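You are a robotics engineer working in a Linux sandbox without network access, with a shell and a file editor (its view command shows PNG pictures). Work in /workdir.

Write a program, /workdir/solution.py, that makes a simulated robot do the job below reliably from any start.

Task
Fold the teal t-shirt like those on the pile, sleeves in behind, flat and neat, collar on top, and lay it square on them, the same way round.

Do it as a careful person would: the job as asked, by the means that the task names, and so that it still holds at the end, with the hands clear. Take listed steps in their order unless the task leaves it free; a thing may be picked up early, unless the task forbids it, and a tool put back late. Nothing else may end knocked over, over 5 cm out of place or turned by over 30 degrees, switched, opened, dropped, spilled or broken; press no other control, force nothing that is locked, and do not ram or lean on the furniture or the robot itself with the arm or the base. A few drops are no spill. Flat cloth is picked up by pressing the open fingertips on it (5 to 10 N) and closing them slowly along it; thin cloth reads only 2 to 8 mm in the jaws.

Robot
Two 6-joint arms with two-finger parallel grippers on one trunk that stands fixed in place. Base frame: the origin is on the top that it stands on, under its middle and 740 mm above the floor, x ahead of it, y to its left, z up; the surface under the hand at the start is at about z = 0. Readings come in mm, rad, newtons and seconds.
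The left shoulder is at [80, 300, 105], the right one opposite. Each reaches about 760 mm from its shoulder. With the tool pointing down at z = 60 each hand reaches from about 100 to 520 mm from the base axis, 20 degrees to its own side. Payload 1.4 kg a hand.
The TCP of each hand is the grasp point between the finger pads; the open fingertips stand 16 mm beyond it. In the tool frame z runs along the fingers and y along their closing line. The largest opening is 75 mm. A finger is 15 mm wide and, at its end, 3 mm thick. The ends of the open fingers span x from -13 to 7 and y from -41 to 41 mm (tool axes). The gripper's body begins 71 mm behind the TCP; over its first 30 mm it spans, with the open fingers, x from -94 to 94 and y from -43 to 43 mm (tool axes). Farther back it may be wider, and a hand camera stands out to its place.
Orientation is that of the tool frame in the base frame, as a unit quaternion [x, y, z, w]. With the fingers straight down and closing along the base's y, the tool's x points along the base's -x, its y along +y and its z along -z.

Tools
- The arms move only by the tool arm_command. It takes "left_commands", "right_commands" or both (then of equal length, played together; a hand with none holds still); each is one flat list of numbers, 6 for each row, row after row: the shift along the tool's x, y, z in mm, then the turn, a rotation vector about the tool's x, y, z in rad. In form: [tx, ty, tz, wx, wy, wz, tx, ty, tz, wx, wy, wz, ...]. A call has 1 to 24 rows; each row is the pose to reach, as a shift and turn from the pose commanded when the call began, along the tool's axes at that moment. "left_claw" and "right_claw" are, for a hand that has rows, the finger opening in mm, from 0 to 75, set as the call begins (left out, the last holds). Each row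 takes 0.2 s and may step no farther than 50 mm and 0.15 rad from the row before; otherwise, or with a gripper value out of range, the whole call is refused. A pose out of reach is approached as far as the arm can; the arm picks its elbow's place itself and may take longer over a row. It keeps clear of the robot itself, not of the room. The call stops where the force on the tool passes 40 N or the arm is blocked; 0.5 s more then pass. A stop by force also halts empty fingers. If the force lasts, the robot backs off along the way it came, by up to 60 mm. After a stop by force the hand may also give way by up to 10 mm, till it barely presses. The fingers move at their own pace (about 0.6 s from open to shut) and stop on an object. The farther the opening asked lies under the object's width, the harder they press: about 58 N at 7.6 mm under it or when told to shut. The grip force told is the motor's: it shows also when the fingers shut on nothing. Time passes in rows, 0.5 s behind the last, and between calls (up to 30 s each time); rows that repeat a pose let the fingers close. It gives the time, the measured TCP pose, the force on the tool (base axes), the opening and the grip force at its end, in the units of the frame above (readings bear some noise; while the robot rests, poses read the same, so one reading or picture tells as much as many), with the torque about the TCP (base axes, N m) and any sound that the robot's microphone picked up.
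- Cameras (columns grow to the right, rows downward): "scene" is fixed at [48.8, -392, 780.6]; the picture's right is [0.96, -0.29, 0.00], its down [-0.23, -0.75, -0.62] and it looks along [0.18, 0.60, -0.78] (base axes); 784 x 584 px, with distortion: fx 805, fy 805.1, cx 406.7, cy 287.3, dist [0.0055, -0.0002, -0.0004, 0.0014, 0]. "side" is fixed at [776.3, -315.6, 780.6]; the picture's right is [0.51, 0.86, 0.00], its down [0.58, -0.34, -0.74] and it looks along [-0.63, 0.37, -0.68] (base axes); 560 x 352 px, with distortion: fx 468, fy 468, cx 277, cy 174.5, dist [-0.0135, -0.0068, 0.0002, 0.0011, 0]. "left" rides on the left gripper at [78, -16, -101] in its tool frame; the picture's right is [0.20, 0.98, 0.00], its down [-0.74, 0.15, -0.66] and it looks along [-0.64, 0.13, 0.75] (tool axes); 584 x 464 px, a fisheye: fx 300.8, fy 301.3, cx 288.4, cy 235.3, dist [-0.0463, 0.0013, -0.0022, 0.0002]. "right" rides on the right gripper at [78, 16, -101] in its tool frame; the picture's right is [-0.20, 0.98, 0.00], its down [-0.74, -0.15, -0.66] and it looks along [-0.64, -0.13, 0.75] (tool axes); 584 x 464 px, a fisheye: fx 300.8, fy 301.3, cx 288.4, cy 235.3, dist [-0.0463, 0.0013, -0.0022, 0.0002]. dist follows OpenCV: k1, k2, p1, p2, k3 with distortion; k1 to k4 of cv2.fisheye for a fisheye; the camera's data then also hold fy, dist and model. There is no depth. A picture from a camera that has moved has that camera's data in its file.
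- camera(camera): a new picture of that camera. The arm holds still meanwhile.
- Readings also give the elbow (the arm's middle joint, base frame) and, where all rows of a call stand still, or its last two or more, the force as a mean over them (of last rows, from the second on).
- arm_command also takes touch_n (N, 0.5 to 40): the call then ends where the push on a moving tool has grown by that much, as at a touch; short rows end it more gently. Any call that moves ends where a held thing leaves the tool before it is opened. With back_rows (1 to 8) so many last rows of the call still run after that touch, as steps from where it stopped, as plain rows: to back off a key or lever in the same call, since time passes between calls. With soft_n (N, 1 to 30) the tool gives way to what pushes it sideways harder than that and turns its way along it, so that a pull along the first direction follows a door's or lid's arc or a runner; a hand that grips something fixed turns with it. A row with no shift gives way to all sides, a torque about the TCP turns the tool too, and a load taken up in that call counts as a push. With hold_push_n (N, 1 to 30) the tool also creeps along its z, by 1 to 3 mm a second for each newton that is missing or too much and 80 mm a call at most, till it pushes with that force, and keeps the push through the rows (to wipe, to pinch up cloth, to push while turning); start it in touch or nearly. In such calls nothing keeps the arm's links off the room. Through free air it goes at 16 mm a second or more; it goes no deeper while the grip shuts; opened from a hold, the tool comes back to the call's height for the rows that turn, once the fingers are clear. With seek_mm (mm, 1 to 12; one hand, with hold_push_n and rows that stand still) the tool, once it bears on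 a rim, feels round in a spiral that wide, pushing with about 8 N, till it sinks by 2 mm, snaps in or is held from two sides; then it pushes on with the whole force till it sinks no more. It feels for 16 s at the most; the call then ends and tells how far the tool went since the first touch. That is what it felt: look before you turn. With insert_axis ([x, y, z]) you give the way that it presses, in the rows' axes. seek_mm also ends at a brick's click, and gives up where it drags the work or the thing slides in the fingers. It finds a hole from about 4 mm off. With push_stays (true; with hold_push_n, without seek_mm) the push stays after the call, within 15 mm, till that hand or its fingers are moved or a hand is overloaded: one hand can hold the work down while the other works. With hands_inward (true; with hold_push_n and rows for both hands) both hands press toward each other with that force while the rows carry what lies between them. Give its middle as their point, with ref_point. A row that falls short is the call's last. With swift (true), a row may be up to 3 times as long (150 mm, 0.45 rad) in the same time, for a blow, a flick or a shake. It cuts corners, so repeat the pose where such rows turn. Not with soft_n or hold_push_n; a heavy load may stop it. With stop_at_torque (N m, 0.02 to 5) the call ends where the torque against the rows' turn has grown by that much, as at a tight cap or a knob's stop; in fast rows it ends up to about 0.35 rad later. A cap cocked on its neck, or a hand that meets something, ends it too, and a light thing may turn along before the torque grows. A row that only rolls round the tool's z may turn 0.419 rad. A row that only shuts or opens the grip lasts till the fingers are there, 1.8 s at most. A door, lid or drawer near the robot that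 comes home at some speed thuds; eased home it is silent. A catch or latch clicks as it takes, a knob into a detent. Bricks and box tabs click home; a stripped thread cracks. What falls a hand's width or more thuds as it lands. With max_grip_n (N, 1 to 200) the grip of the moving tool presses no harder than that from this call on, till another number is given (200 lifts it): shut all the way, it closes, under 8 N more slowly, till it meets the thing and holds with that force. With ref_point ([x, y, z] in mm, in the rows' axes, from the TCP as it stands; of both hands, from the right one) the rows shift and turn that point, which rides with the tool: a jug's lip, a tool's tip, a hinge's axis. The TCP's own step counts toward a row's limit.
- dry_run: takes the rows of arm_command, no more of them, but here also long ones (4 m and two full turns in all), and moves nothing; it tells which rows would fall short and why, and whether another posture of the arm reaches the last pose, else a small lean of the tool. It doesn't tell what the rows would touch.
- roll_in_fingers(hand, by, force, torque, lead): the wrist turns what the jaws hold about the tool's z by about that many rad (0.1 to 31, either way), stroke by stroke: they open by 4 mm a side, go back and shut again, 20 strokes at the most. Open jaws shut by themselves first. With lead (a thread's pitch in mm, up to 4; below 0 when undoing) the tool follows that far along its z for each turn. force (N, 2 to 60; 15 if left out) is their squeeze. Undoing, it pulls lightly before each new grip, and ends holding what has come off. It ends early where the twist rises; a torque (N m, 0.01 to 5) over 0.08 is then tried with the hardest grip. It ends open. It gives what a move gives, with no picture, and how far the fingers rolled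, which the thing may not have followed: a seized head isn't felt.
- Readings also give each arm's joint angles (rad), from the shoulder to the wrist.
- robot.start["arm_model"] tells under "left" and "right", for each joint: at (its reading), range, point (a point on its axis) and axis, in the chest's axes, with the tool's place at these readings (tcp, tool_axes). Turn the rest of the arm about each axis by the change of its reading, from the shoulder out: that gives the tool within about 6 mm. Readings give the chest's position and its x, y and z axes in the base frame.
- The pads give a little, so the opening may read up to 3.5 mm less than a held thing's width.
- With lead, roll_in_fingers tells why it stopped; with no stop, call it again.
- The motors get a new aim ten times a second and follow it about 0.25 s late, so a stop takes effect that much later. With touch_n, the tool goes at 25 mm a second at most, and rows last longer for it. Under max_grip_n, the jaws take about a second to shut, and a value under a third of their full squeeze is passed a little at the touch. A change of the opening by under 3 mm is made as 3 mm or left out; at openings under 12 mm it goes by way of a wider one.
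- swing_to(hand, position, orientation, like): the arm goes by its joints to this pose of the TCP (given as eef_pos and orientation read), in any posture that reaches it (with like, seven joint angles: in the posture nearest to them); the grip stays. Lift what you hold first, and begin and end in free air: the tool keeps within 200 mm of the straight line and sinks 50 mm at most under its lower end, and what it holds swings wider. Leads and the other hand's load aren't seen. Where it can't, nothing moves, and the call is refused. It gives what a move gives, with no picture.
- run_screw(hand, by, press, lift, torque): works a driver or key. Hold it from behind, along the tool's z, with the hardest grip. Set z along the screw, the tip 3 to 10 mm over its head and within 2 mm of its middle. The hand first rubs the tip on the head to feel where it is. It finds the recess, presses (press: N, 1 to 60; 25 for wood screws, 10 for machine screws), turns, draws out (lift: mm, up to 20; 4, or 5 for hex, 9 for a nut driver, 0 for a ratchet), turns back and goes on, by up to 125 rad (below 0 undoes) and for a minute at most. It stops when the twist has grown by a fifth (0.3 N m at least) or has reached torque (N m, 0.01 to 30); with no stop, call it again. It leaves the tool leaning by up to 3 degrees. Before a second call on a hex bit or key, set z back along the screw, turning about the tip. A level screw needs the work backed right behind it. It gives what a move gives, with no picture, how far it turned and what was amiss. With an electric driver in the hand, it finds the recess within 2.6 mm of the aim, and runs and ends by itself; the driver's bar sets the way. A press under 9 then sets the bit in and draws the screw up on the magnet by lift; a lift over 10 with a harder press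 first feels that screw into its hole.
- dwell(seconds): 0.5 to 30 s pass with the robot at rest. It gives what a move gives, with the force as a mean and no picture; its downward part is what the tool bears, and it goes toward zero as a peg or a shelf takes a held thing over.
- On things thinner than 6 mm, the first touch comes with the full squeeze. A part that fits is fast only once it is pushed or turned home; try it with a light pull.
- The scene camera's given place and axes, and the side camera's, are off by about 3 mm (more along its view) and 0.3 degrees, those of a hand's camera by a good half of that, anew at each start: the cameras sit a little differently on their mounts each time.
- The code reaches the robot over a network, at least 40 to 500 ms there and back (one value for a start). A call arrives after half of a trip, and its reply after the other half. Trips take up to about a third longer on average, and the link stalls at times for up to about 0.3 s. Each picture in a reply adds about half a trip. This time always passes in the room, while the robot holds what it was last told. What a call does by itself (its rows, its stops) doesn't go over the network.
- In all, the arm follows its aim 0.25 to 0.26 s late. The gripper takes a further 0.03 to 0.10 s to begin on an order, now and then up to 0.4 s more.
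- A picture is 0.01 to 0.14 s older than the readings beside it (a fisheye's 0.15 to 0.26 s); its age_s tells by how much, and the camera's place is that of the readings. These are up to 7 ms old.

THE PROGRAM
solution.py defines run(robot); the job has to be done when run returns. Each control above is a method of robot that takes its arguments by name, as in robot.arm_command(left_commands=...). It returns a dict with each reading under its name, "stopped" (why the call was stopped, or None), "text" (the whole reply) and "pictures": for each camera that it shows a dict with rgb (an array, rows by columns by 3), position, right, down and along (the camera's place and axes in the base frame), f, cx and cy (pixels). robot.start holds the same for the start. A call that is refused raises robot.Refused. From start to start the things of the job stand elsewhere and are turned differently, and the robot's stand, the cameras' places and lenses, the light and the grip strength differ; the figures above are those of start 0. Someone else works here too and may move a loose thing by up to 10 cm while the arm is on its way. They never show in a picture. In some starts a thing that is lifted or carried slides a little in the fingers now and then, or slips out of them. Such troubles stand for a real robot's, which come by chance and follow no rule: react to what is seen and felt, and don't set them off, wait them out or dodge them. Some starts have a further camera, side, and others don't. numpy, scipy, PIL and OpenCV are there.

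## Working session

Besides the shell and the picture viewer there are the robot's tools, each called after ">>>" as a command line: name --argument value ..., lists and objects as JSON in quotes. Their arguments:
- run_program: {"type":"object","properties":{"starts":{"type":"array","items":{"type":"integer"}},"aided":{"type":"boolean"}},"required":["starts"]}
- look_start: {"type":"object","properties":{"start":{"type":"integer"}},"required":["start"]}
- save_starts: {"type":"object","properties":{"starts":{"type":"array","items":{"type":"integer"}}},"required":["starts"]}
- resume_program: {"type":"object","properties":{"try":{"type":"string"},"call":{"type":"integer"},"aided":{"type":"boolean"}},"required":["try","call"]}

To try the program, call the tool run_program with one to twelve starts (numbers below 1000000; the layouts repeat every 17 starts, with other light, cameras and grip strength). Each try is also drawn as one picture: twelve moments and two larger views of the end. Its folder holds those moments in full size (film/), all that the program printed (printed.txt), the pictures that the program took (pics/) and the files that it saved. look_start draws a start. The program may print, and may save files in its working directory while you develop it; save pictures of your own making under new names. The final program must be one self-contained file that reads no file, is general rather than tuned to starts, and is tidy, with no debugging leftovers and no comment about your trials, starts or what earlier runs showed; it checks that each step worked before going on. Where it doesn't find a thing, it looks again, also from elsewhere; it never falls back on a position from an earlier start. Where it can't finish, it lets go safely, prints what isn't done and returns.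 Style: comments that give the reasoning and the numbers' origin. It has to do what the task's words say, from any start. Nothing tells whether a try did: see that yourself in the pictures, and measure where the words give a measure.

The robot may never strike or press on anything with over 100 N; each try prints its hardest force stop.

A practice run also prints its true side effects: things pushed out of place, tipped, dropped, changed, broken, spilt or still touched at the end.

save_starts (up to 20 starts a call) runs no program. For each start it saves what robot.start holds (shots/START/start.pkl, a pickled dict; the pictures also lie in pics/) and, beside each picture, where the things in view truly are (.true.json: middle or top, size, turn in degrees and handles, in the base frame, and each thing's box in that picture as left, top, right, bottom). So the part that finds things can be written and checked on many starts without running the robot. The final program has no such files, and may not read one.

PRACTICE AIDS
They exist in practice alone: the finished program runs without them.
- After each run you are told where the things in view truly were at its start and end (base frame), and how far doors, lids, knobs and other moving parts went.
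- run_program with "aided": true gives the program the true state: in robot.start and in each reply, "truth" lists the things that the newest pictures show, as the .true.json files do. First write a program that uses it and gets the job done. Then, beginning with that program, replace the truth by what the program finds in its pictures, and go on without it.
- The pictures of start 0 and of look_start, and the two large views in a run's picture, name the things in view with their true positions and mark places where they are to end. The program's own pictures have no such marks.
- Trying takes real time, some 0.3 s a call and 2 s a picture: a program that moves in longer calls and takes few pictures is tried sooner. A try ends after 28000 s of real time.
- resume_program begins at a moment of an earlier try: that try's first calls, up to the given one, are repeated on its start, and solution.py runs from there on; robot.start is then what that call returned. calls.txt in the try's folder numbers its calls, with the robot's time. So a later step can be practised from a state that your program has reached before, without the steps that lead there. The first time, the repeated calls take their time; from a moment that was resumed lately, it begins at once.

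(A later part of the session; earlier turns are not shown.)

```bash
cd /workdir/dev; ls -la; cat p1_base.py
```

```text
total 18120
drwxr-xr-x 2 agent agent    4096 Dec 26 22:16 .
drwxr-xr-x 8 agent agent    4096 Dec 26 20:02 ..
-rw-r--r-- 1 agent agent    2670 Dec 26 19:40 base0.py
-rw-r--r-- 1 agent agent   58954 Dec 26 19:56 cal.pkl
-rw-r--r-- 1 agent agent    2923 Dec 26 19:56 cal.py
-rw-r--r-- 1 agent agent    2169 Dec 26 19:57 cal2.py
-rw-r--r-- 1 agent agent    1044 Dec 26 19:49 cam.py
-rw-r--r-- 1 agent agent    2161 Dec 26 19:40 e1.py
-rw-r--r-- 1 agent agent    1169 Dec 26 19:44 e2.py
-rw-r--r-- 1 agent agent    1350 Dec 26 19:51 e3.py
-rw-r--r-- 1 agent agent     917 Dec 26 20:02 e4.py
-rw-r--r-- 1 agent agent    6337 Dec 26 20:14 e5.py
-rw-r--r-- 1 agent agent    5627 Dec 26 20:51 e6.py
-rw-r--r-- 1 agent agent    7401 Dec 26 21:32 e7.py
-rw-r--r-- 1 agent agent    1520 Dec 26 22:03 e8.py
-rw-r--r-- 1 agent agent     389 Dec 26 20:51 err7.pkl
-rw-r--r-- 1 agent agent 4106466 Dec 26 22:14 fb.pkl
-rw-r--r-- 1 agent agent     586 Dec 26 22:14 fit2.py
-rw-r--r-- 1 agent agent    1853 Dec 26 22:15 fit3.py
-rw-r--r-- 1 agent agent    3053 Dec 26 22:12 fitballs.py
-rw-r--r-- 1 agent agent    2126 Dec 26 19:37 kin.py
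-rw-r--r-- 1 agent agent    1202 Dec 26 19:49 lay.py
-rw-r--r-- 1 agent agent     112 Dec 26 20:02 mk.sh
-rw-r--r-- 1 agent agent    2818 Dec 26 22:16 mock.py
-rw-r--r-- 1 agent agent     950 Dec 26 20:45 ms.py
-rw-r--r-- 1 agent agent     890 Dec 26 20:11 off.py
-rw-r--r-- 1 agent agent   11604 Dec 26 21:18 old_p1.txt
-rw-r--r-- 1 agent agent   16420 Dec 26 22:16 p1_base.py
-rw-r--r-- 1 agent agent   10278 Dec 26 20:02 p2_see.py
-rw-r--r-- 1 agent agent    5521 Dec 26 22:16 p3_cloth.py
-rw-r--r-- 1 agent agent    1472 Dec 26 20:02 p8_dev.py
-rw-r--r-- 1 agent agent     396 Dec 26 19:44 ps.py
-rw-r--r-- 1 agent agent     964 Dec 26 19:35 sheet.py
-rw-r--r-- 1 agent agent 2812890 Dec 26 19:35 sheet_right.png
-rw-r--r-- 1 agent agent 2888750 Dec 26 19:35 sheet_scene.png
-rw-r--r-- 1 agent agent 2593028 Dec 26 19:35 sheet_side.png
-rw-r--r-- 1 agent agent     997 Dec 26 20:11 t1.py
-rw-r--r-- 1 agent agent    1092 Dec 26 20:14 t2.py
-rw-r--r-- 1 agent agent     372 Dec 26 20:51 t3.py
-rw-r--r-- 1 agent agent    1527 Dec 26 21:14 t4.py
-rw-r--r-- 1 agent agent     509 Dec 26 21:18 t5.py
-rw-r--r-- 1 agent agent     943 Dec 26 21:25 t6.py
-rw-r--r-- 1 agent agent     890 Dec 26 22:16 t7.py
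-rw-r--r-- 1 agent agent    1232 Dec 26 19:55 tpl.py
-rw-r--r-- 1 agent agent 1492798 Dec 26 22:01 v.png
-rw-r--r-- 1 agent agent 1960460 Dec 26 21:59 v1.png
-rw-r--r-- 1 agent agent 2414521 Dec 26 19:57 v2.png
import cv2
import numpy as np
from scipy.spatial import cKDTree
from scipy.spatial.transform import Rotation

HANDS = ("left", "right")
UP = np.array([0.0, 0.0, 1.0])
TIP = 16.0          # the fingertips stand this far beyond the TCP (robot's data)
rad = np.radians


class GiveUp(Exception):
    """A step failed and can't be put right."""


# ---------------------------------------------------------------- geometry
# A pose is (point between the fingertips, tool axes as columns), in mm in the base frame.
# Most functions also take arrays of vectors or poses.

def rot(w):
    w = np.asarray(w, float)
    return Rotation.from_rotvec(w.reshape(-1, 3)).as_matrix().reshape(w.shape + (3,))


def rotvec(R):
    return Rotation.from_matrix(R.reshape(-1, 3, 3)).as_rotvec().reshape(R.shape[:-1])


def length(v):
    return np.linalg.norm(v, axis=-1)


def unit(v):
    return np.asarray(v, float) / length(v)[..., None]


def heading(yaw):
    return np.stack([np.cos(yaw), np.sin(yaw), np.zeros_like(yaw, float)], -1)


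def bearing(v):
    return np.arctan2(v[..., 1], v[..., 0])


def wrap(a):
    return (a + np.pi) % (2 * np.pi) - np.pi


def tool(yaw, pitch=0.0, roll=0.0):
    """Fingers down with the hand's camera looking along yaw and the jaws closing across it;
    pitch swings the tips forward, roll swings them to the left."""
    return rot([0, 0, yaw]) @ rot([roll, 0, 0]) @ rot([0, -pitch, 0]) @ np.diag([-1.0, 1.0, -1.0])


def between(a, b, t):
    return a[0] + (b[0] - a[0]) * t, a[1] @ rot(t * rotvec(a[1].T @ b[1]))


def raised(pose, z):
    return pose[0] + z * UP, pose[1]


class Frame:
    """A place and heading on the table: u runs towards the collar, v to the left of it."""

    def __init__(self, origin, yaw):
        self.origin = np.array([origin[0], origin[1], 0.0])
        self.yaw = float(wrap(yaw))
        self.u, self.v = heading(self.yaw), heading(self.yaw + np.pi / 2)

    def at(self, u, v, z=0.0):
        return self.origin + u * self.u + v * self.v + z * UP

    def local(self, points):
        d = np.asarray(points, float)[..., :2] - self.origin[:2]
        return np.stack([d @ self.u[:2], d @ self.v[:2]], -1)

    def moved(self, u=0.0, v=0.0, turn=0.0, about=0.0):
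        """This frame turned about its point (about, 0), then shifted along its present axes."""
        return Frame(self.at(about + u, v) - about * heading(self.yaw + turn), self.yaw + turn)

    def __repr__(self):
        return "(%.0f, %.0f, %.1f deg)" % (*self.origin[:2], np.degrees(self.yaw))


# ---------------------------------------------------------------- arms

class Arm:
    """One arm's kinematics, and how its true pose differs from the one that it reads."""

    # The error's parameters: six joint offsets (rad), the sag of joints 2 to 4 (rad per N m)
    # and a shift (mm). Means and spreads are those of a calibration against a known outline.
    ERROR_MEAN = np.array([0, -.02, .02, 0, 0, 0, .0023, -.003, .008, 0, 0, 0])
    ERROR_SPREAD = np.array([.012, .02, .03, .05, .04, .05, .001, .003, .004, 10, 6, 5])
    STIFFNESS = np.array([80, 80, 80, 30, 10, 10]) * 1e3    # N mm per rad, from pressing on the top
    # The arm as balls: link (upper arm, forearm, two of the wrist, hand), place along and across
    # it, radius. Fitted to where dry_run says that the arms would meet, to about 15 mm.
    BALLS = np.array([[0, 77, -7, 46], [0, 174, 4, 36], [0, 257, 18, 52], [1, 50, 40, 52], [1, 128, 36, 29],
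                      [1, 186, 36, 29], [1, 267, -4, 43], [2, 68, 82, 28], [3, -17, -16, 26], [3, 37, -4, 26],
                      [4, -3, -15, 12], [4, -3, -63, 20], [4, -65, -125, 26], [4, 15, -130, 18], [4, 85, -130, 18]])

    def __init__(self, name, start):
        model = start["arm_model"][name]
        self.name, self.side = name, 1 if name == "left" else -1
        self.used = [i for i, a in enumerate(model["axis"]) if length(a) > 0.5]
        chest = np.array(start["chest position"])
        self.q0 = np.array(model["at"])[self.used]
        self.limits = np.array(model["range"])[self.used]
        self.points = np.array(model["point"])[self.used] + chest
        self.axes = unit(np.array(model["axis"])[self.used])
        self.R0 = Rotation.from_matrix(np.array(model["tool_axes"]).T).as_matrix()
        self.tip0 = np.array(model["tcp"]) + chest + TIP * self.R0[:, 2]
        self.base = self.points[0] * [1, 1, 0]
        # the axes of the last two joints meet in the wrist point, which stays in the arm's plane
        wrist = self.points[5] + self.axes[5] * ((self.points[4] - self.points[5]) @ self.axes[5])
        self.wrist = self.R0.T @ (wrist - self.tip0)
        self.links = length(np.diff([*self.points[1:4], wrist], axis=0))
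        self.shoulder = complex(np.hypot(*(self.points[1] - self.base)[:2]), self.points[1][2])
        self.zero = 0.0
        self.zero = self.q0 - self.solve((self.tip0, self.R0))
        self.error = self.ERROR_MEAN.copy()
        self.park = self.base + [230, self.side * 20, 150], tool(self.side * 0.09)     # out of the way
        self.read(start)
        self.aim = self.reading         # the commanded pose, as the motors count

    def read(self, reply):
        R = Rotation.from_quat(reply[self.name + "_orientation"]).as_matrix()
        self.reading = (np.array(reply[self.name + "_eef_pos"]) + TIP * R[:, 2], R)
        self.q = np.array(reply[self.name + "_joint angles"])[self.used]
        self.gap = reply[self.name + "_finger_gap"]
        self.force = np.array(reply[self.name + "_force"])

    def forward(self, q):
        """Tip, tool axes, and each joint's point and axis at these angles."""
        R, t = np.tile(np.eye(3), q.shape[:-1] + (1, 1)), 0.0
        points, axes = [], []
        for i in range(6):
            points.append(R @ self.points[i] + t)
            axes.append(R @ self.axes[i])
            R = R @ rot(self.axes[i] * (q[..., i, None] - self.q0[i]))
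            t = points[i] - R @ self.points[i]
        return R @ self.tip0 + t, R @ self.R0, np.stack(points, -2), np.stack(axes, -2)

    def solve(self, pose):
        """Joint angles for a pose, with the elbow up. Places in the arm's plane are complex
        numbers, reach + i height."""
        tip, R = pose
        wrist = tip + R @ self.wrist
        azimuth = bearing(wrist - self.base)
        out, normal = heading(azimuth), heading(azimuth + np.pi / 2)
        z = R[..., 2]
        hand = np.exp(1j * np.arctan2(z[..., 2], (z * out).sum(-1)))
        upper, fore, last = self.links
        joint = ((wrist - self.base) * out).sum(-1) + 1j * wrist[..., 2] - last * hand
        d = joint - self.shoulder
        bend = np.arccos(np.clip((abs(d) ** 2 - upper ** 2 - fore ** 2) / (2 * upper * fore), -1, 1))
        rise = np.angle(d) + np.angle(upper + fore * np.exp(1j * bend))
        hinge = out * -hand.imag[..., None] + UP * hand.real[..., None]      # the fifth joint's axis
        q = np.stack([-azimuth, -rise, bend, rise - bend - np.angle(hand),
                      np.arcsin(np.clip((z * normal).sum(-1), -1, 1)),
                      np.arctan2(-(hinge * R[..., 1]).sum(-1), -(hinge * R[..., 0]).sum(-1))], -1)
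        q[..., [0, 4, 5]] *= self.side      # the right arm is the left one's mirror image
        return q + self.zero

    def error_map(self, q):
        """The linear map from the error's parameters to the hand's (shift at the origin, turn)."""
        tip, _, points, axes = self.forward(q)
        p, a = np.moveaxis(points, -2, 0), np.moveaxis(axes, -2, 0)
        # rough masses (kg) of upper arm, forearm, wrist and gripper, for the joints' loads
        links = [((p[1] + p[2]) / 2, 1.4, 1), ((p[2] + p[3]) / 2, 1.0, 2), (p[4], 0.5, 3), ((p[5] + tip) / 2, 0.8, 5)]
        load = np.stack([sum(m * (np.cross(c - p[j], -9.8e-3 * UP) * a[j]).sum(-1) for c, m, on in links if on >= j)
                         for j in (1, 2, 3)], -1)
        screws = np.concatenate([np.cross(points, axes), axes], -1).swapaxes(-1, -2)
        shift = np.broadcast_to(np.eye(6)[:, :3], screws.shape[:-1] + (3,))
        return np.concatenate([screws, screws[..., 1:4] * load[..., None, :], shift], -1)

    def corrected(self, pose, q, sign=1):
        """A read pose made true (sign 1), or a true one as the motors would read it (-1)."""
        e = sign * self.error_map(q) @ self.error
        return pose[0] + e[..., :3] + np.cross(e[..., 3:], pose[0]), rot(e[..., 3:]) @ pose[1]

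    @property
    def pose(self):
        return self.corrected(self.reading, self.q)

    def for_motors(self, pose):
        return self.corrected(pose, self.solve(pose), -1)

    def reaches(self, pose):
        """Whether the true pose can be taken with every joint 5 degrees from its end, and the
        elbow bent by 35 degrees: nearer to straight, the arm follows its aim badly."""
        q = self.solve((pose[0] - self.error[9:], pose[1])) - self.error[:6]
        margin = rad(np.array([5, 5, 5, 5, 5, 5]))
        inside = (q > self.limits[:, 0] + margin) & (q < self.limits[:, 1] - margin)
        return inside.all(-1) & (q[..., 2] - self.zero[2] > rad(35))

    def balls(self, aim):
        """The middles of the arm's balls at an aim: as the motors count, and as they truly lie."""
        q = self.solve(aim)
        tip, R, points, axes = self.forward(q)
        joints = [points[..., 1, :], points[..., 2, :], points[..., 3, :], tip + R @ self.wrist]
        links = [(a, unit(b - a), np.cross(unit(b - a), axes[..., 1, :])) for a, b in zip(joints, joints[1:])]
        links += [(joints[3], R[..., 2], links[2][2]), (tip, R[..., 0], R[..., 2])]
        read = np.stack([links[k][0] + x * links[k][1] + y * links[k][2] for k, x, y, _ in self.BALLS], -2)
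        e = (self.error_map(q) @ self.error)[..., None, :]
        off = e[..., :3] + np.cross(e[..., 3:], read)
        return np.stack([read, read + off * np.minimum(self.BALLS[:, :1] + 1, 3) / 3], -3)

    def free(self, balls):
        """The least gap from balls to the mast, which leans back by 0.3 above its foot, and from
        the hand's to the arm's own foot and upper arm."""
        x, y, z = np.moveaxis(balls, -1, 0)
        mast = np.hypot(x + 0.3 * np.maximum(z - 80, 0), y) - self.BALLS[:, 3] - 40
        own = [length(balls[..., -5:, :] - p) - self.BALLS[-5:, 3] - 65
               for p in (self.base + 45 * UP, self.points[1], balls[..., :1, :], balls[..., 1:2, :])]
        return np.concatenate([mast, *own], -1).min((-1, -2))

    def pressing(self, pose, newtons):
        """The aim that makes the soft joints press straight down while the hand is at that pose."""
        tip, R = self.for_motors(pose)
        _, _, points, axes = self.forward(self.solve((tip, R)))
        J = np.cross(axes, tip - points)
        dq = J @ (-newtons * UP) / self.STIFFNESS
        return tip + dq @ J, rot(dq @ axes) @ R


def apart(a, b):
    """The least gap between both arms' balls."""
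    radii = Arm.BALLS[:, 3]
    return (length(a[..., :, None, :] - b[..., None, :, :]) - radii[:, None] - radii).min((-1, -2, -3))


class Robot:
    """Moves the hands through true poses; keeps track of what the arms were told."""

    def __init__(self, robot):
        self.robot = robot
        self.arms = {h: Arm(h, robot.start) for h in HANDS}
        self.fixed = [c for c in robot.start["pictures"] if c not in HANDS]
        self.reply = robot.start

    def commands(self, aims):
        call = {}
        for h, rows in aims.items():
            tip, R = self.arms[h].aim
            call[h + "_commands"] = [float(x) for p, Q in rows
                                     for x in (*(R.T @ (p - TIP * Q[:, 2] - tip + TIP * R[:, 2])), *rotvec(R.T @ Q))]
        return call

    def play(self, aims, claws=None, **options):
        """Run rows of aims (as the motors count). True if all were run to their end."""
        for first in range(0, len(next(iter(aims.values()))), 24):
            part = {h: rows[first:first + 24] for h, rows in aims.items()}
            jaws = {h + "_claw": float(claws[h]) for h in part if claws and h in claws and first == 0}
            self.reply = self.robot.arm_command(**self.commands(part), **jaws, **options)
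            whole = not self.reply["stopped"] and "out of reach" not in self.reply["text"]
            for h, arm in self.arms.items():
                arm.read(self.reply)
                if h in part:
                    arm.aim = part[h][-1] if whole else arm.reading
            if not whole:
                note("cut short:", self.reply["stopped"], [l for l in self.reply["text"].split("\n") if "reach" in l])
                return False
        return True

    def rows(self, ways, step):
        """Straight rows through each hand's true waypoints, the hands keeping in step."""
        aims = {h: [self.arms[h].aim] + [self.arms[h].for_motors(pose) for pose in way] for h, way in ways.items()}
        rows = {h: [] for h in ways}
        for k in range(len(next(iter(ways.values())))):
            legs = {h: aims[h][k:k + 2] for h in ways}
            n = max(int(np.ceil(max(length(b[0] - a[0]) / step, length(rotvec(a[1].T @ b[1])) / 0.14, 1e-3)))
                    for a, b in legs.values())
            for h, (a, b) in legs.items():
                rows[h] += [between(a, b, (i + 1) / n) for i in range(n)]
        return rows

    def move(self, ways, step=40.0, claws=None, rest=0, **options):
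        rows = self.rows(ways, step)
        return self.play({h: r + r[-1:] * rest for h, r in rows.items()}, claws, **options)

    def hold(self, hands, rows=1, claws=None, **options):
        return self.play({h: [self.arms[h].aim] * rows for h in hands}, claws, **options)

    def sweep(self, legs):
        """Rows that take each hand by its joints from one aim to another: in reach throughout."""
        ends = {h: [self.arms[h].solve(aim) for aim in leg] for h, leg in legs.items()}
        ways = {h: self.arms[h].forward(np.linspace(*ends[h], 41))[:2] for h in legs}
        n = int(max(max(length(np.diff(tips - TIP * R[..., 2], axis=0)).max() / 47,
                        length(rotvec(R[1:] @ R[:-1].swapaxes(1, 2))).max() / 0.14)
                    for tips, R in ways.values()) * 40) + 1
        return {h: list(zip(*self.arms[h].forward(np.linspace(*ends[h], n + 1)[1:-1])[:2])) + [legs[h][1]]
                if n > 1 else [legs[h][1]] for h in legs}

    def room(self, rows):
        """The least gap that rows leave between the arms, to the mast, and over cloth and pile."""
        balls = []
        for h, arm in self.arms.items():
            tips, turns = zip(*rows.get(h, [arm.aim]))
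            balls.append(arm.balls((np.array(tips), np.array(turns))))
        low = min(min(p[2] for p, _ in way) - min(way[0][0][2], way[-1][0][2], 90) + 15 for way in rows.values())
        return min(apart(*balls).min(), low, *(arm.free(b).min() for arm, b in zip(self.arms.values(), balls)))

    def travel(self, goals, claws=None):
        """Take empty hands to true poses, straight or with one or both first drawing back."""
        now = {h: self.arms[h].aim for h in goals}
        aims = {h: self.arms[h].for_motors(pose) for h, pose in goals.items()}
        back = {h: self.arms[h].for_motors(self.arms[h].park) for h in goals}
        high = {h: raised(between(now[h], aims[h], 0.5), 70) for h in goals}
        vias = [[], [high], *([{**now, h: back[h]}, {**aims, h: back[h]}] for h in goals), [back]]
        best = (-np.inf, None)
        for via in vias:
            stops = [now, *via, aims]
            legs = [self.sweep({h: (a[h], b[h]) for h in goals}) for a, b in zip(stops, stops[1:])]
            rows = {h: [row for leg in legs for row in leg[h]] for h in goals}
            gap = self.room(rows)
            if gap > best[0]:
                best = (gap, rows)
            if gap > min(15, self.room({h: [aims[h]] for h in goals}) - 2, self.room({h: [now[h]] for h in goals}) - 2):
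                break
        whole = self.play(best[1], claws)
        self.settle(goals)
        return whole

    def settle(self, hands):
        """In free air a lasting gap between aim and reading is sag or lost count: take it over."""
        for h in hands:
            arm = self.arms[h]
            arm.aim = between(arm.aim, arm.reading, 0.5)

    def look(self, camera):
        picture = self.robot.camera(camera=camera)["pictures"][camera]
        return View(picture, self.arms.get(camera))
```

```bash
cd /workdir/dev; cat p2_see.py; cat p3_cloth.py
```

```text
# ---------------------------------------------------------------- seeing

class View:
    """A picture, sorted into teal cloth, yellow cloth and bare top, with its camera."""

    def __init__(self, picture, arm=None):
        self.picture, self.arm = picture, arm
        self.place = np.array(picture["position"], float)
        self.axes = np.array([picture[k] for k in ("right", "down", "along")], float)
        self.error_map = arm.error_map(arm.q) if arm else None
        self.own = np.zeros(6)      # this picture's own shift and turn, beyond its arm's error
        r, g, b = cv2.split(cv2.GaussianBlur(picture["rgb"].astype(np.float32), (0, 0), 0.8))
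        total = r + g + b + 30      # the 30 keeps the grain of dark parts from counting as colour
        # Shares of the brightness hold under shadows and exposure. Green less red: teal 0.1 to
        # 0.3, the top -0.08 to -0.2, the robot near 0. Green less blue: yellow over 0.2.
        self.green, self.warm, self.bright = (g - r) / total, (g - b) / total, total
        self.teal = (self.green > 0.06) & (self.warm > -0.05) & (total > 95)
        self.yellow = (self.warm + self.green > 0.125) & (self.green < 0.02) & (total > 150)
        self.bare = (self.green < -0.055) & (self.warm + self.green < 0.07) & (total > 110)

    def camera(self):
        """The camera's true place and axes."""
        e = self.own.copy()
        if self.arm:
            a = self.error_map @ self.arm.error
            e += np.r_[a[:3] + np.cross(a[3:], self.place), a[3:]]
        return self.place + e[:3], self.axes @ rot(e[3:]).T

    def lens(self, x, y, z):
        """Directions in the camera's axes to pixels."""
        p = self.picture
        k = p.get("dist", np.zeros(5))
        if p.get("model") == "fisheye":
            r = np.hypot(x, y)
            t = np.arctan2(r, z)
            s = t * (1 + t**2 * (k[0] + t**2 * (k[1] + t**2 * (k[2] + t**2 * k[3])))) / np.maximum(r, 1e-9)
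            a, b, seen = x * s, y * s, t < 1.04      # the lens's circle ends at about 61 degrees
        else:
            x, y = x / np.maximum(z, 1e-3), y / np.maximum(z, 1e-3)
            r = np.minimum(x * x + y * y, 2.0)
            s = 1 + r * (k[0] + r * (k[1] + r * k[4]))
            a = x * s + 2 * k[2] * x * y + k[3] * (r + 2 * x * x)
            b = y * s + 2 * k[3] * x * y + k[2] * (r + 2 * y * y)
            seen = r < 2.0
        return np.where(seen, p["f"] * a + p["cx"], -9), np.where(seen, p.get("fy", p["f"]) * b + p["cy"], -9)

    def rays(self, pixels):
        """Pixels to unit directions in the camera's axes."""
        p = self.picture
        K = np.array([[p["f"], 0, p["cx"]], [0, p.get("fy", p["f"]), p["cy"]], [0, 0, 1.0]])
        if len(pixels) == 0:
            return np.zeros((0, 3))
        undo = cv2.fisheye.undistortPoints if p.get("model") == "fisheye" else cv2.undistortPoints
        flat = undo(np.asarray(pixels, float)[:, None], K, np.asarray(p.get("dist", np.zeros(5)), float))[:, 0]
        d = np.c_[flat, np.ones(len(flat))]
        return d / np.linalg.norm(d, axis=1)[:, None]

    def sample(self, image, points):
        """The image's values where these points of the room appear; 0 outside the picture."""
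        place, axes = self.camera()
        x, y = self.lens(*np.moveaxis((points - place) @ axes.T, -1, 0))
        return cv2.remap(image.astype(np.float32), x.astype(np.float32), y.astype(np.float32), cv2.INTER_LINEAR)

    def ground(self, rays, z):
        """Where rays meet the level z."""
        place, axes = self.camera()
        d = rays @ axes
        return place + d * ((z - place[2]) / np.minimum(d[:, 2], -1e-3))[:, None]

    def rim(self, inside, core, outside):
        """Rays to the pixels where a colour ends against another (not where the robot hides it)."""
        def near(mask, size):
            return cv2.dilate(mask.astype(np.uint8), np.ones((size, size), np.uint8)) > 0
        core = cv2.morphologyEx(core.astype(np.uint8), cv2.MORPH_OPEN, np.ones((3, 3), np.uint8))
        rows, columns = np.nonzero(inside & near(~inside, 3) & near(core, 5) & near(outside, 7))
        rays = self.rays(np.c_[columns, rows])
        return rays[(rays @ self.camera()[1])[:, 2] < -0.35]     # flatter rays are too unsure

    def teal_rim(self):
        return self.rim(self.green > 0.02, self.teal, self.bare)


def grid(frame, u, v, z, cell):
    """Points of a level patch: rows go along u, columns along v."""
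    a, b = np.meshgrid(np.arange(*u, cell), np.arange(*v, cell), indexing="ij")
    return frame.origin + a[..., None] * frame.u + b[..., None] * frame.v + z * UP


def vote(views, points, colour):
    """For each point +1 where the views show that colour, -1 for another, 0 where none sees it.
    A view counts the more, the more steeply it looks down on the point."""
    total, weight = 0.0, 1e-3
    for view in views:
        d = points - view.camera()[0]
        steep = (d[..., 2] ** 2 / (d ** 2).sum(-1)) ** 2
        known = view.sample(view.teal | view.yellow | view.bare, points) * steep
        total = total + 2 * view.sample(getattr(view, colour), points) * steep - known
        weight = weight + known
    return total / weight


class Outline:
    """A closed outline, symmetric about u, given by its left half from bottom to top."""

    def __init__(self, half):
        self.corners = np.array([(u, -v) for u, v in half[::-1] if v] + list(half), float)
        points, normals = [], []
        for a, b in zip(self.corners, np.roll(self.corners, -1, 0)):
            n, t = int(np.linalg.norm(b - a)), unit(b - a)
            points += list(a + (b - a) * np.arange(n)[:, None] / n)
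            normals += [(-t[1], t[0])] * n
        self.points, self.normals, self.tree = np.array(points), np.array(normals), cKDTree(points)

    def offsets(self, local):
        """How far outside the outline points lie, its normals there, and their plain distance."""
        distance, i = self.tree.query(local)
        return ((local - self.points[i]) * self.normals[i]).sum(1), self.normals[i], distance

    def find(self, views, colour, z):
        """The rough frame in which the outline best covers that colour, in any direction."""
        cell, u, v = 8.0, (-300, 1000), (-1000, 800)
        seen = vote(views, grid(Frame((0, 0), 0), u, v, z, cell), colour).astype(np.float32)
        middle = self.corners.mean(0)
        half = int(np.linalg.norm(self.corners - middle, axis=1).max() / cell) + 2
        best = (-np.inf, None)
        for yaw in rad(np.arange(0, 360, 5)):
            turned = (self.corners - middle) @ rot([0, 0, yaw])[:2, :2].T / cell + half
            shape = np.zeros((2 * half + 1,) * 2, np.float32)
            cv2.fillPoly(shape, [np.round(turned[:, ::-1] * 16).astype(np.int32)], 1.0, shift=4)
            _, score, _, (j, i) = cv2.minMaxLoc(cv2.matchTemplate(seen, shape, cv2.TM_CCORR))
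            if score > best[0]:
                centre = Frame((u[0] + (i + half) * cell, v[0] + (j + half) * cell), yaw)
                best = (score, Frame(centre.at(*-middle), yaw), score / shape.sum())
        return best[1], best[2]


# The spread shirt (mm), measured in a fixed camera's picture, from the middle of its hem: hem
# corner, armpit, sleeve end, shoulder seam, collar and the back of the neck.
SHIRT = Outline([(0, 166), (261, 167), (246, 203), (336, 260), (397, 162), (436, 64), (448, 54),
                 (439, 44), (434, 24), (433, 0)])
CLOTH_Z = 4.0       # the height of the spread shirt's rim


def calibrate(views, arms, frame):
    """Fit the shirt's frame, both arms' errors and each picture's own small error together, so
    that the rims in all pictures fall on the outline. Gives the frame and each view's share of
    rim points within 5 mm of it."""
    rims = [v.teal_rim() for v in views]
    rims = [r[::len(r) // 250 + 1] for r in rims]
    first = {h: 3 + 12 * i for i, h in enumerate(HANDS)}
    size = 27 + 6 * len(views)
    # a fixed camera is good to 3 mm and 0.3 degrees (robot's data); a hand's adds its joints' play
    own = [[1.5] * 3 + [.007] * 3 if v.arm else [3.0] * 3 + [.005] * 3 for v in views]
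    spread = np.r_[1e3, 1e3, 10, Arm.ERROR_SPREAD, Arm.ERROR_SPREAD, np.ravel(own)]
    for tolerance in (30, 30, 20, 15, 10, 7, 5, 4, 3, 3, 3, 3):
        off = np.r_[0, 0, 0, np.ravel([arms[h].error - Arm.ERROR_MEAN for h in HANDS]),
                    np.ravel([v.own for v in views])]
        H, g, shares = np.diag(spread ** -2.0), -off / spread ** 2, []
        for k, (view, rays) in enumerate(zip(views, rims)):
            if len(rays) < 20:
                shares.append(None)
                continue
            points = view.ground(rays, CLOTH_Z)
            miss, n, distance = SHIRT.offsets(frame.local(points))
            n = n[:, :1] * frame.u + n[:, 1:] * frame.v
            d = points - view.camera()[0]
            pull = n - np.outer((n * d).sum(1) / d[:, 2], UP)   # the miss's change as the ray shifts
            J = np.zeros((len(miss), size))
            J[:, :2], J[:, 2] = -n[:, :2], -np.cross(points - frame.origin, n)[:, 2]
            J[:, 27 + 6 * k:33 + 6 * k] = np.c_[pull, np.cross(d, pull)]
            if view.arm:
                at = first[view.arm.name]
                J[:, at:at + 12] = np.c_[pull, np.cross(points, pull)] @ view.error_map
            # neighbouring rim points err alike: each is given 5 mm, more where the ray lies flat
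            weight = 1 / (25 * (pull ** 2).sum(1)) / (1 + (distance / tolerance) ** 2) ** 2
            H, g = H + J.T @ (J * weight[:, None]), g - J.T @ (weight * miss)
            shares.append(float(np.mean(distance < 5)))
        step = np.linalg.solve(H, g)
        frame = Frame(frame.origin[:2] + step[:2], frame.yaw + step[2])
        for h in HANDS:
            arms[h].error = arms[h].error + step[first[h]:first[h] + 12]
        for k, view in enumerate(views):
            view.own = view.own + step[27 + 6 * k:33 + 6 * k]
    return frame, shares


def look_pose(arm, azimuth, reach, z, spin=0.0, pitch=0.0):
    """A pose by its bearing from the arm's foot (degrees, towards the other arm) and distance."""
    yaw = -arm.side * rad(azimuth)
    return arm.base + reach * heading(yaw) + z * UP, tool(yaw - arm.side * rad(spin), rad(pitch))


# ---------------------------------------------------------------- planning

def dense(corners, step=25.0):
    """Points along a polygonal way; its first three coordinates measure the step."""
    corners = np.array(corners, float)
    legs = [np.linspace(a, b, int(length((b - a)[:3]) / step) + 2)[1:] for a, b in zip(corners, corners[1:])]
    return np.vstack([corners[:1], *legs])


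def leaned(arm, points, plain):
    """The tool axes for a way, each leaning away from the arm's foot as little as its reach
    needs; the leans; and whether all is in reach. Plain may hold several sets of axes."""
    leans = rad(np.arange(0, 61, 6))
    hinge = unit(np.cross(points - arm.base, UP))
    tried = rot(hinge[:, None] * leans[:, None]) @ plain[..., None, :, :]
    good = arm.reaches((points[:, None], tried))
    need = leans[good.argmax(-1)]
    way = np.r_[0, np.cumsum(length(np.diff(points, axis=0)))]
    lean = (need[..., None, :] - abs(way - way[:, None]) * rad(0.25)).max(-1)     # a degree in 4 mm at most
    return rot(hinge * lean[..., None]) @ plain, lean, good.any(-1).all(-1)


def hover(pose):
    """The pose from which a hand comes down to this one: 55 mm back, partly along its fingers."""
    return pose[0] - 35 * pose[1][..., 2] + 20 * UP, pose[1]


class Way:
    """One hand's poses from a pinch to its letting go, and how awkward they are."""

    def __init__(self, arm, points, axes, balls, cost):
        self.arm, self.poses, self.balls, self.cost = arm, list(zip(points, axes)), balls, cost


def ways(arm, points, line, turns):
    """The ways in which a hand can pinch at the first point, with both fingertips level and the
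    jaws closing across the line, and then follow the points while it makes these turns."""
    options = [(line + flip + rad(skew), rad(pitch), 2 * abs(skew) + pitch ** 2 / (50 if pitch > 0 else 20))
               for flip in (0, np.pi) for skew in (0, -10, 10, -20, 20) for pitch in (-20, -10, 0, 10, 20, 28, 36)]
    grips, costs = np.array([tool(yaw, pitch) for yaw, pitch, _ in options]), np.array([o[2] for o in options])
    fit = arm.reaches((points[0], grips)) & arm.reaches(hover((points[0], grips)))
    if not fit.any():
        return []
    axes, lean, whole = leaned(arm, points, rot(turns) @ grips[fit][:, None])
    axes[:, 0] = grips[fit]
    aims = arm.for_motors((points[::2], axes[:, ::2]))
    balls = arm.balls(aims)
    twist = abs(arm.solve(aims)[..., 5]).max(-1)
    costs = costs[fit] + np.degrees(lean[:, 0] + lean[:, -1] / 2 + lean.max(-1) / 4 + twist / 20)
    good = whole & (arm.free(balls).min(-1) > 10)
    return sorted((Way(arm, points, *way) for way in zip(axes[good], balls[good], costs[good])), key=lambda w: w.cost)


def pairs(arms, tracks, line, turns):
    """Ways for both hands along two tracks that keep the arms apart, the least awkward first."""
    both = []
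    for hands in (HANDS, HANDS[::-1]):
        first = ways(arms[hands[0]], tracks[0], line, turns)
        second = ways(arms[hands[1]], tracks[1], line, turns) if first else []
        both += [(a, b) for a in first for b in second]
    for a, b in sorted(both, key=lambda pair: pair[0].cost + pair[1].cost):
        if apart(a.balls[0], b.balls[0]) > 20 and apart(a.balls, b.balls).min() > 20:
            yield a, b


def fold_tracks(ends, out, profile, spread=0.0, shift=0 * UP, turn=0.0):
    """The fingertips' tracks and the tools' turns for a fold. The profile's rows give, for the
    middle between the pinches: its way towards the flap's side (out), its height, the tools'
    tilt in degrees, and its share of the shift and turn to the fold's new place."""
    middle, half = (ends[0] + ends[1]) / 2 * [1, 1, 0], (ends[1] - ends[0]) / 2
    far = length(shift) + abs(turn) * 200 + 1e-3
    way = dense([(s, share * far, z, tilt, min(k // 2, 1)) for k, (s, z, tilt, share) in enumerate(profile)], 28)
    back = np.array([np.sin(rad(way[-1, 3])), 0, np.cos(rad(way[-1, 3])), 0, 0])
    way = np.vstack([way, way[-1] + 15 * back, way[-1] + 40 * back + [0, 0, 15, 0, 0]])     # drawing out
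    s, share, z, tilt, taut = way.T[..., None]
    spin = rot(share / far * turn * UP)
    tracks = [middle + share / far * shift + z * UP
              + (spin @ (s * out + side * (half + spread * taut * unit(half)))[..., None])[..., 0] for side in (-1, 1)]
    return tracks, bearing(half), rotvec(spin @ rot(rad(tilt) * np.cross(UP, out)))


def tow_way(grip, axis, goal, goal_axis, drawbar=198.0):
    """Where to lead the gripped corner, and the heading of the packet's axis on the way. Towed
    cloth follows like a trailer whose axle lies a drawbar behind the grip, so the axle is given
    the gentlest cubic curve between its two places, and the grip runs ahead on its tangent."""
    a, b = grip + drawbar * heading(axis), goal + drawbar * heading(goal_axis)
    t = np.linspace(0, 1, 41)[:, None]
    handles = length(b - a) * np.arange(0.2, 1.0, 0.05)
    best = (np.inf,)
    for first in handles:
        for second in handles:
            p, q = a - first * heading(axis), b + second * heading(goal_axis)
            axle = (1 - t) ** 3 * a + 3 * t * (1 - t) ** 2 * p + 3 * t * t * (1 - t) * q + t ** 3 * b
            back = np.unwrap(bearing(-((1 - t) ** 2 * (p - a) + 2 * t * (1 - t) * (q - p) + t * t * (b - q))))
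            hitch = np.arctan(drawbar * abs(np.diff(back)) / length(np.diff(axle, axis=0))).max()
            if hitch < best[0]:
                best = (hitch, axle - drawbar * heading(back), back)
    return best
```

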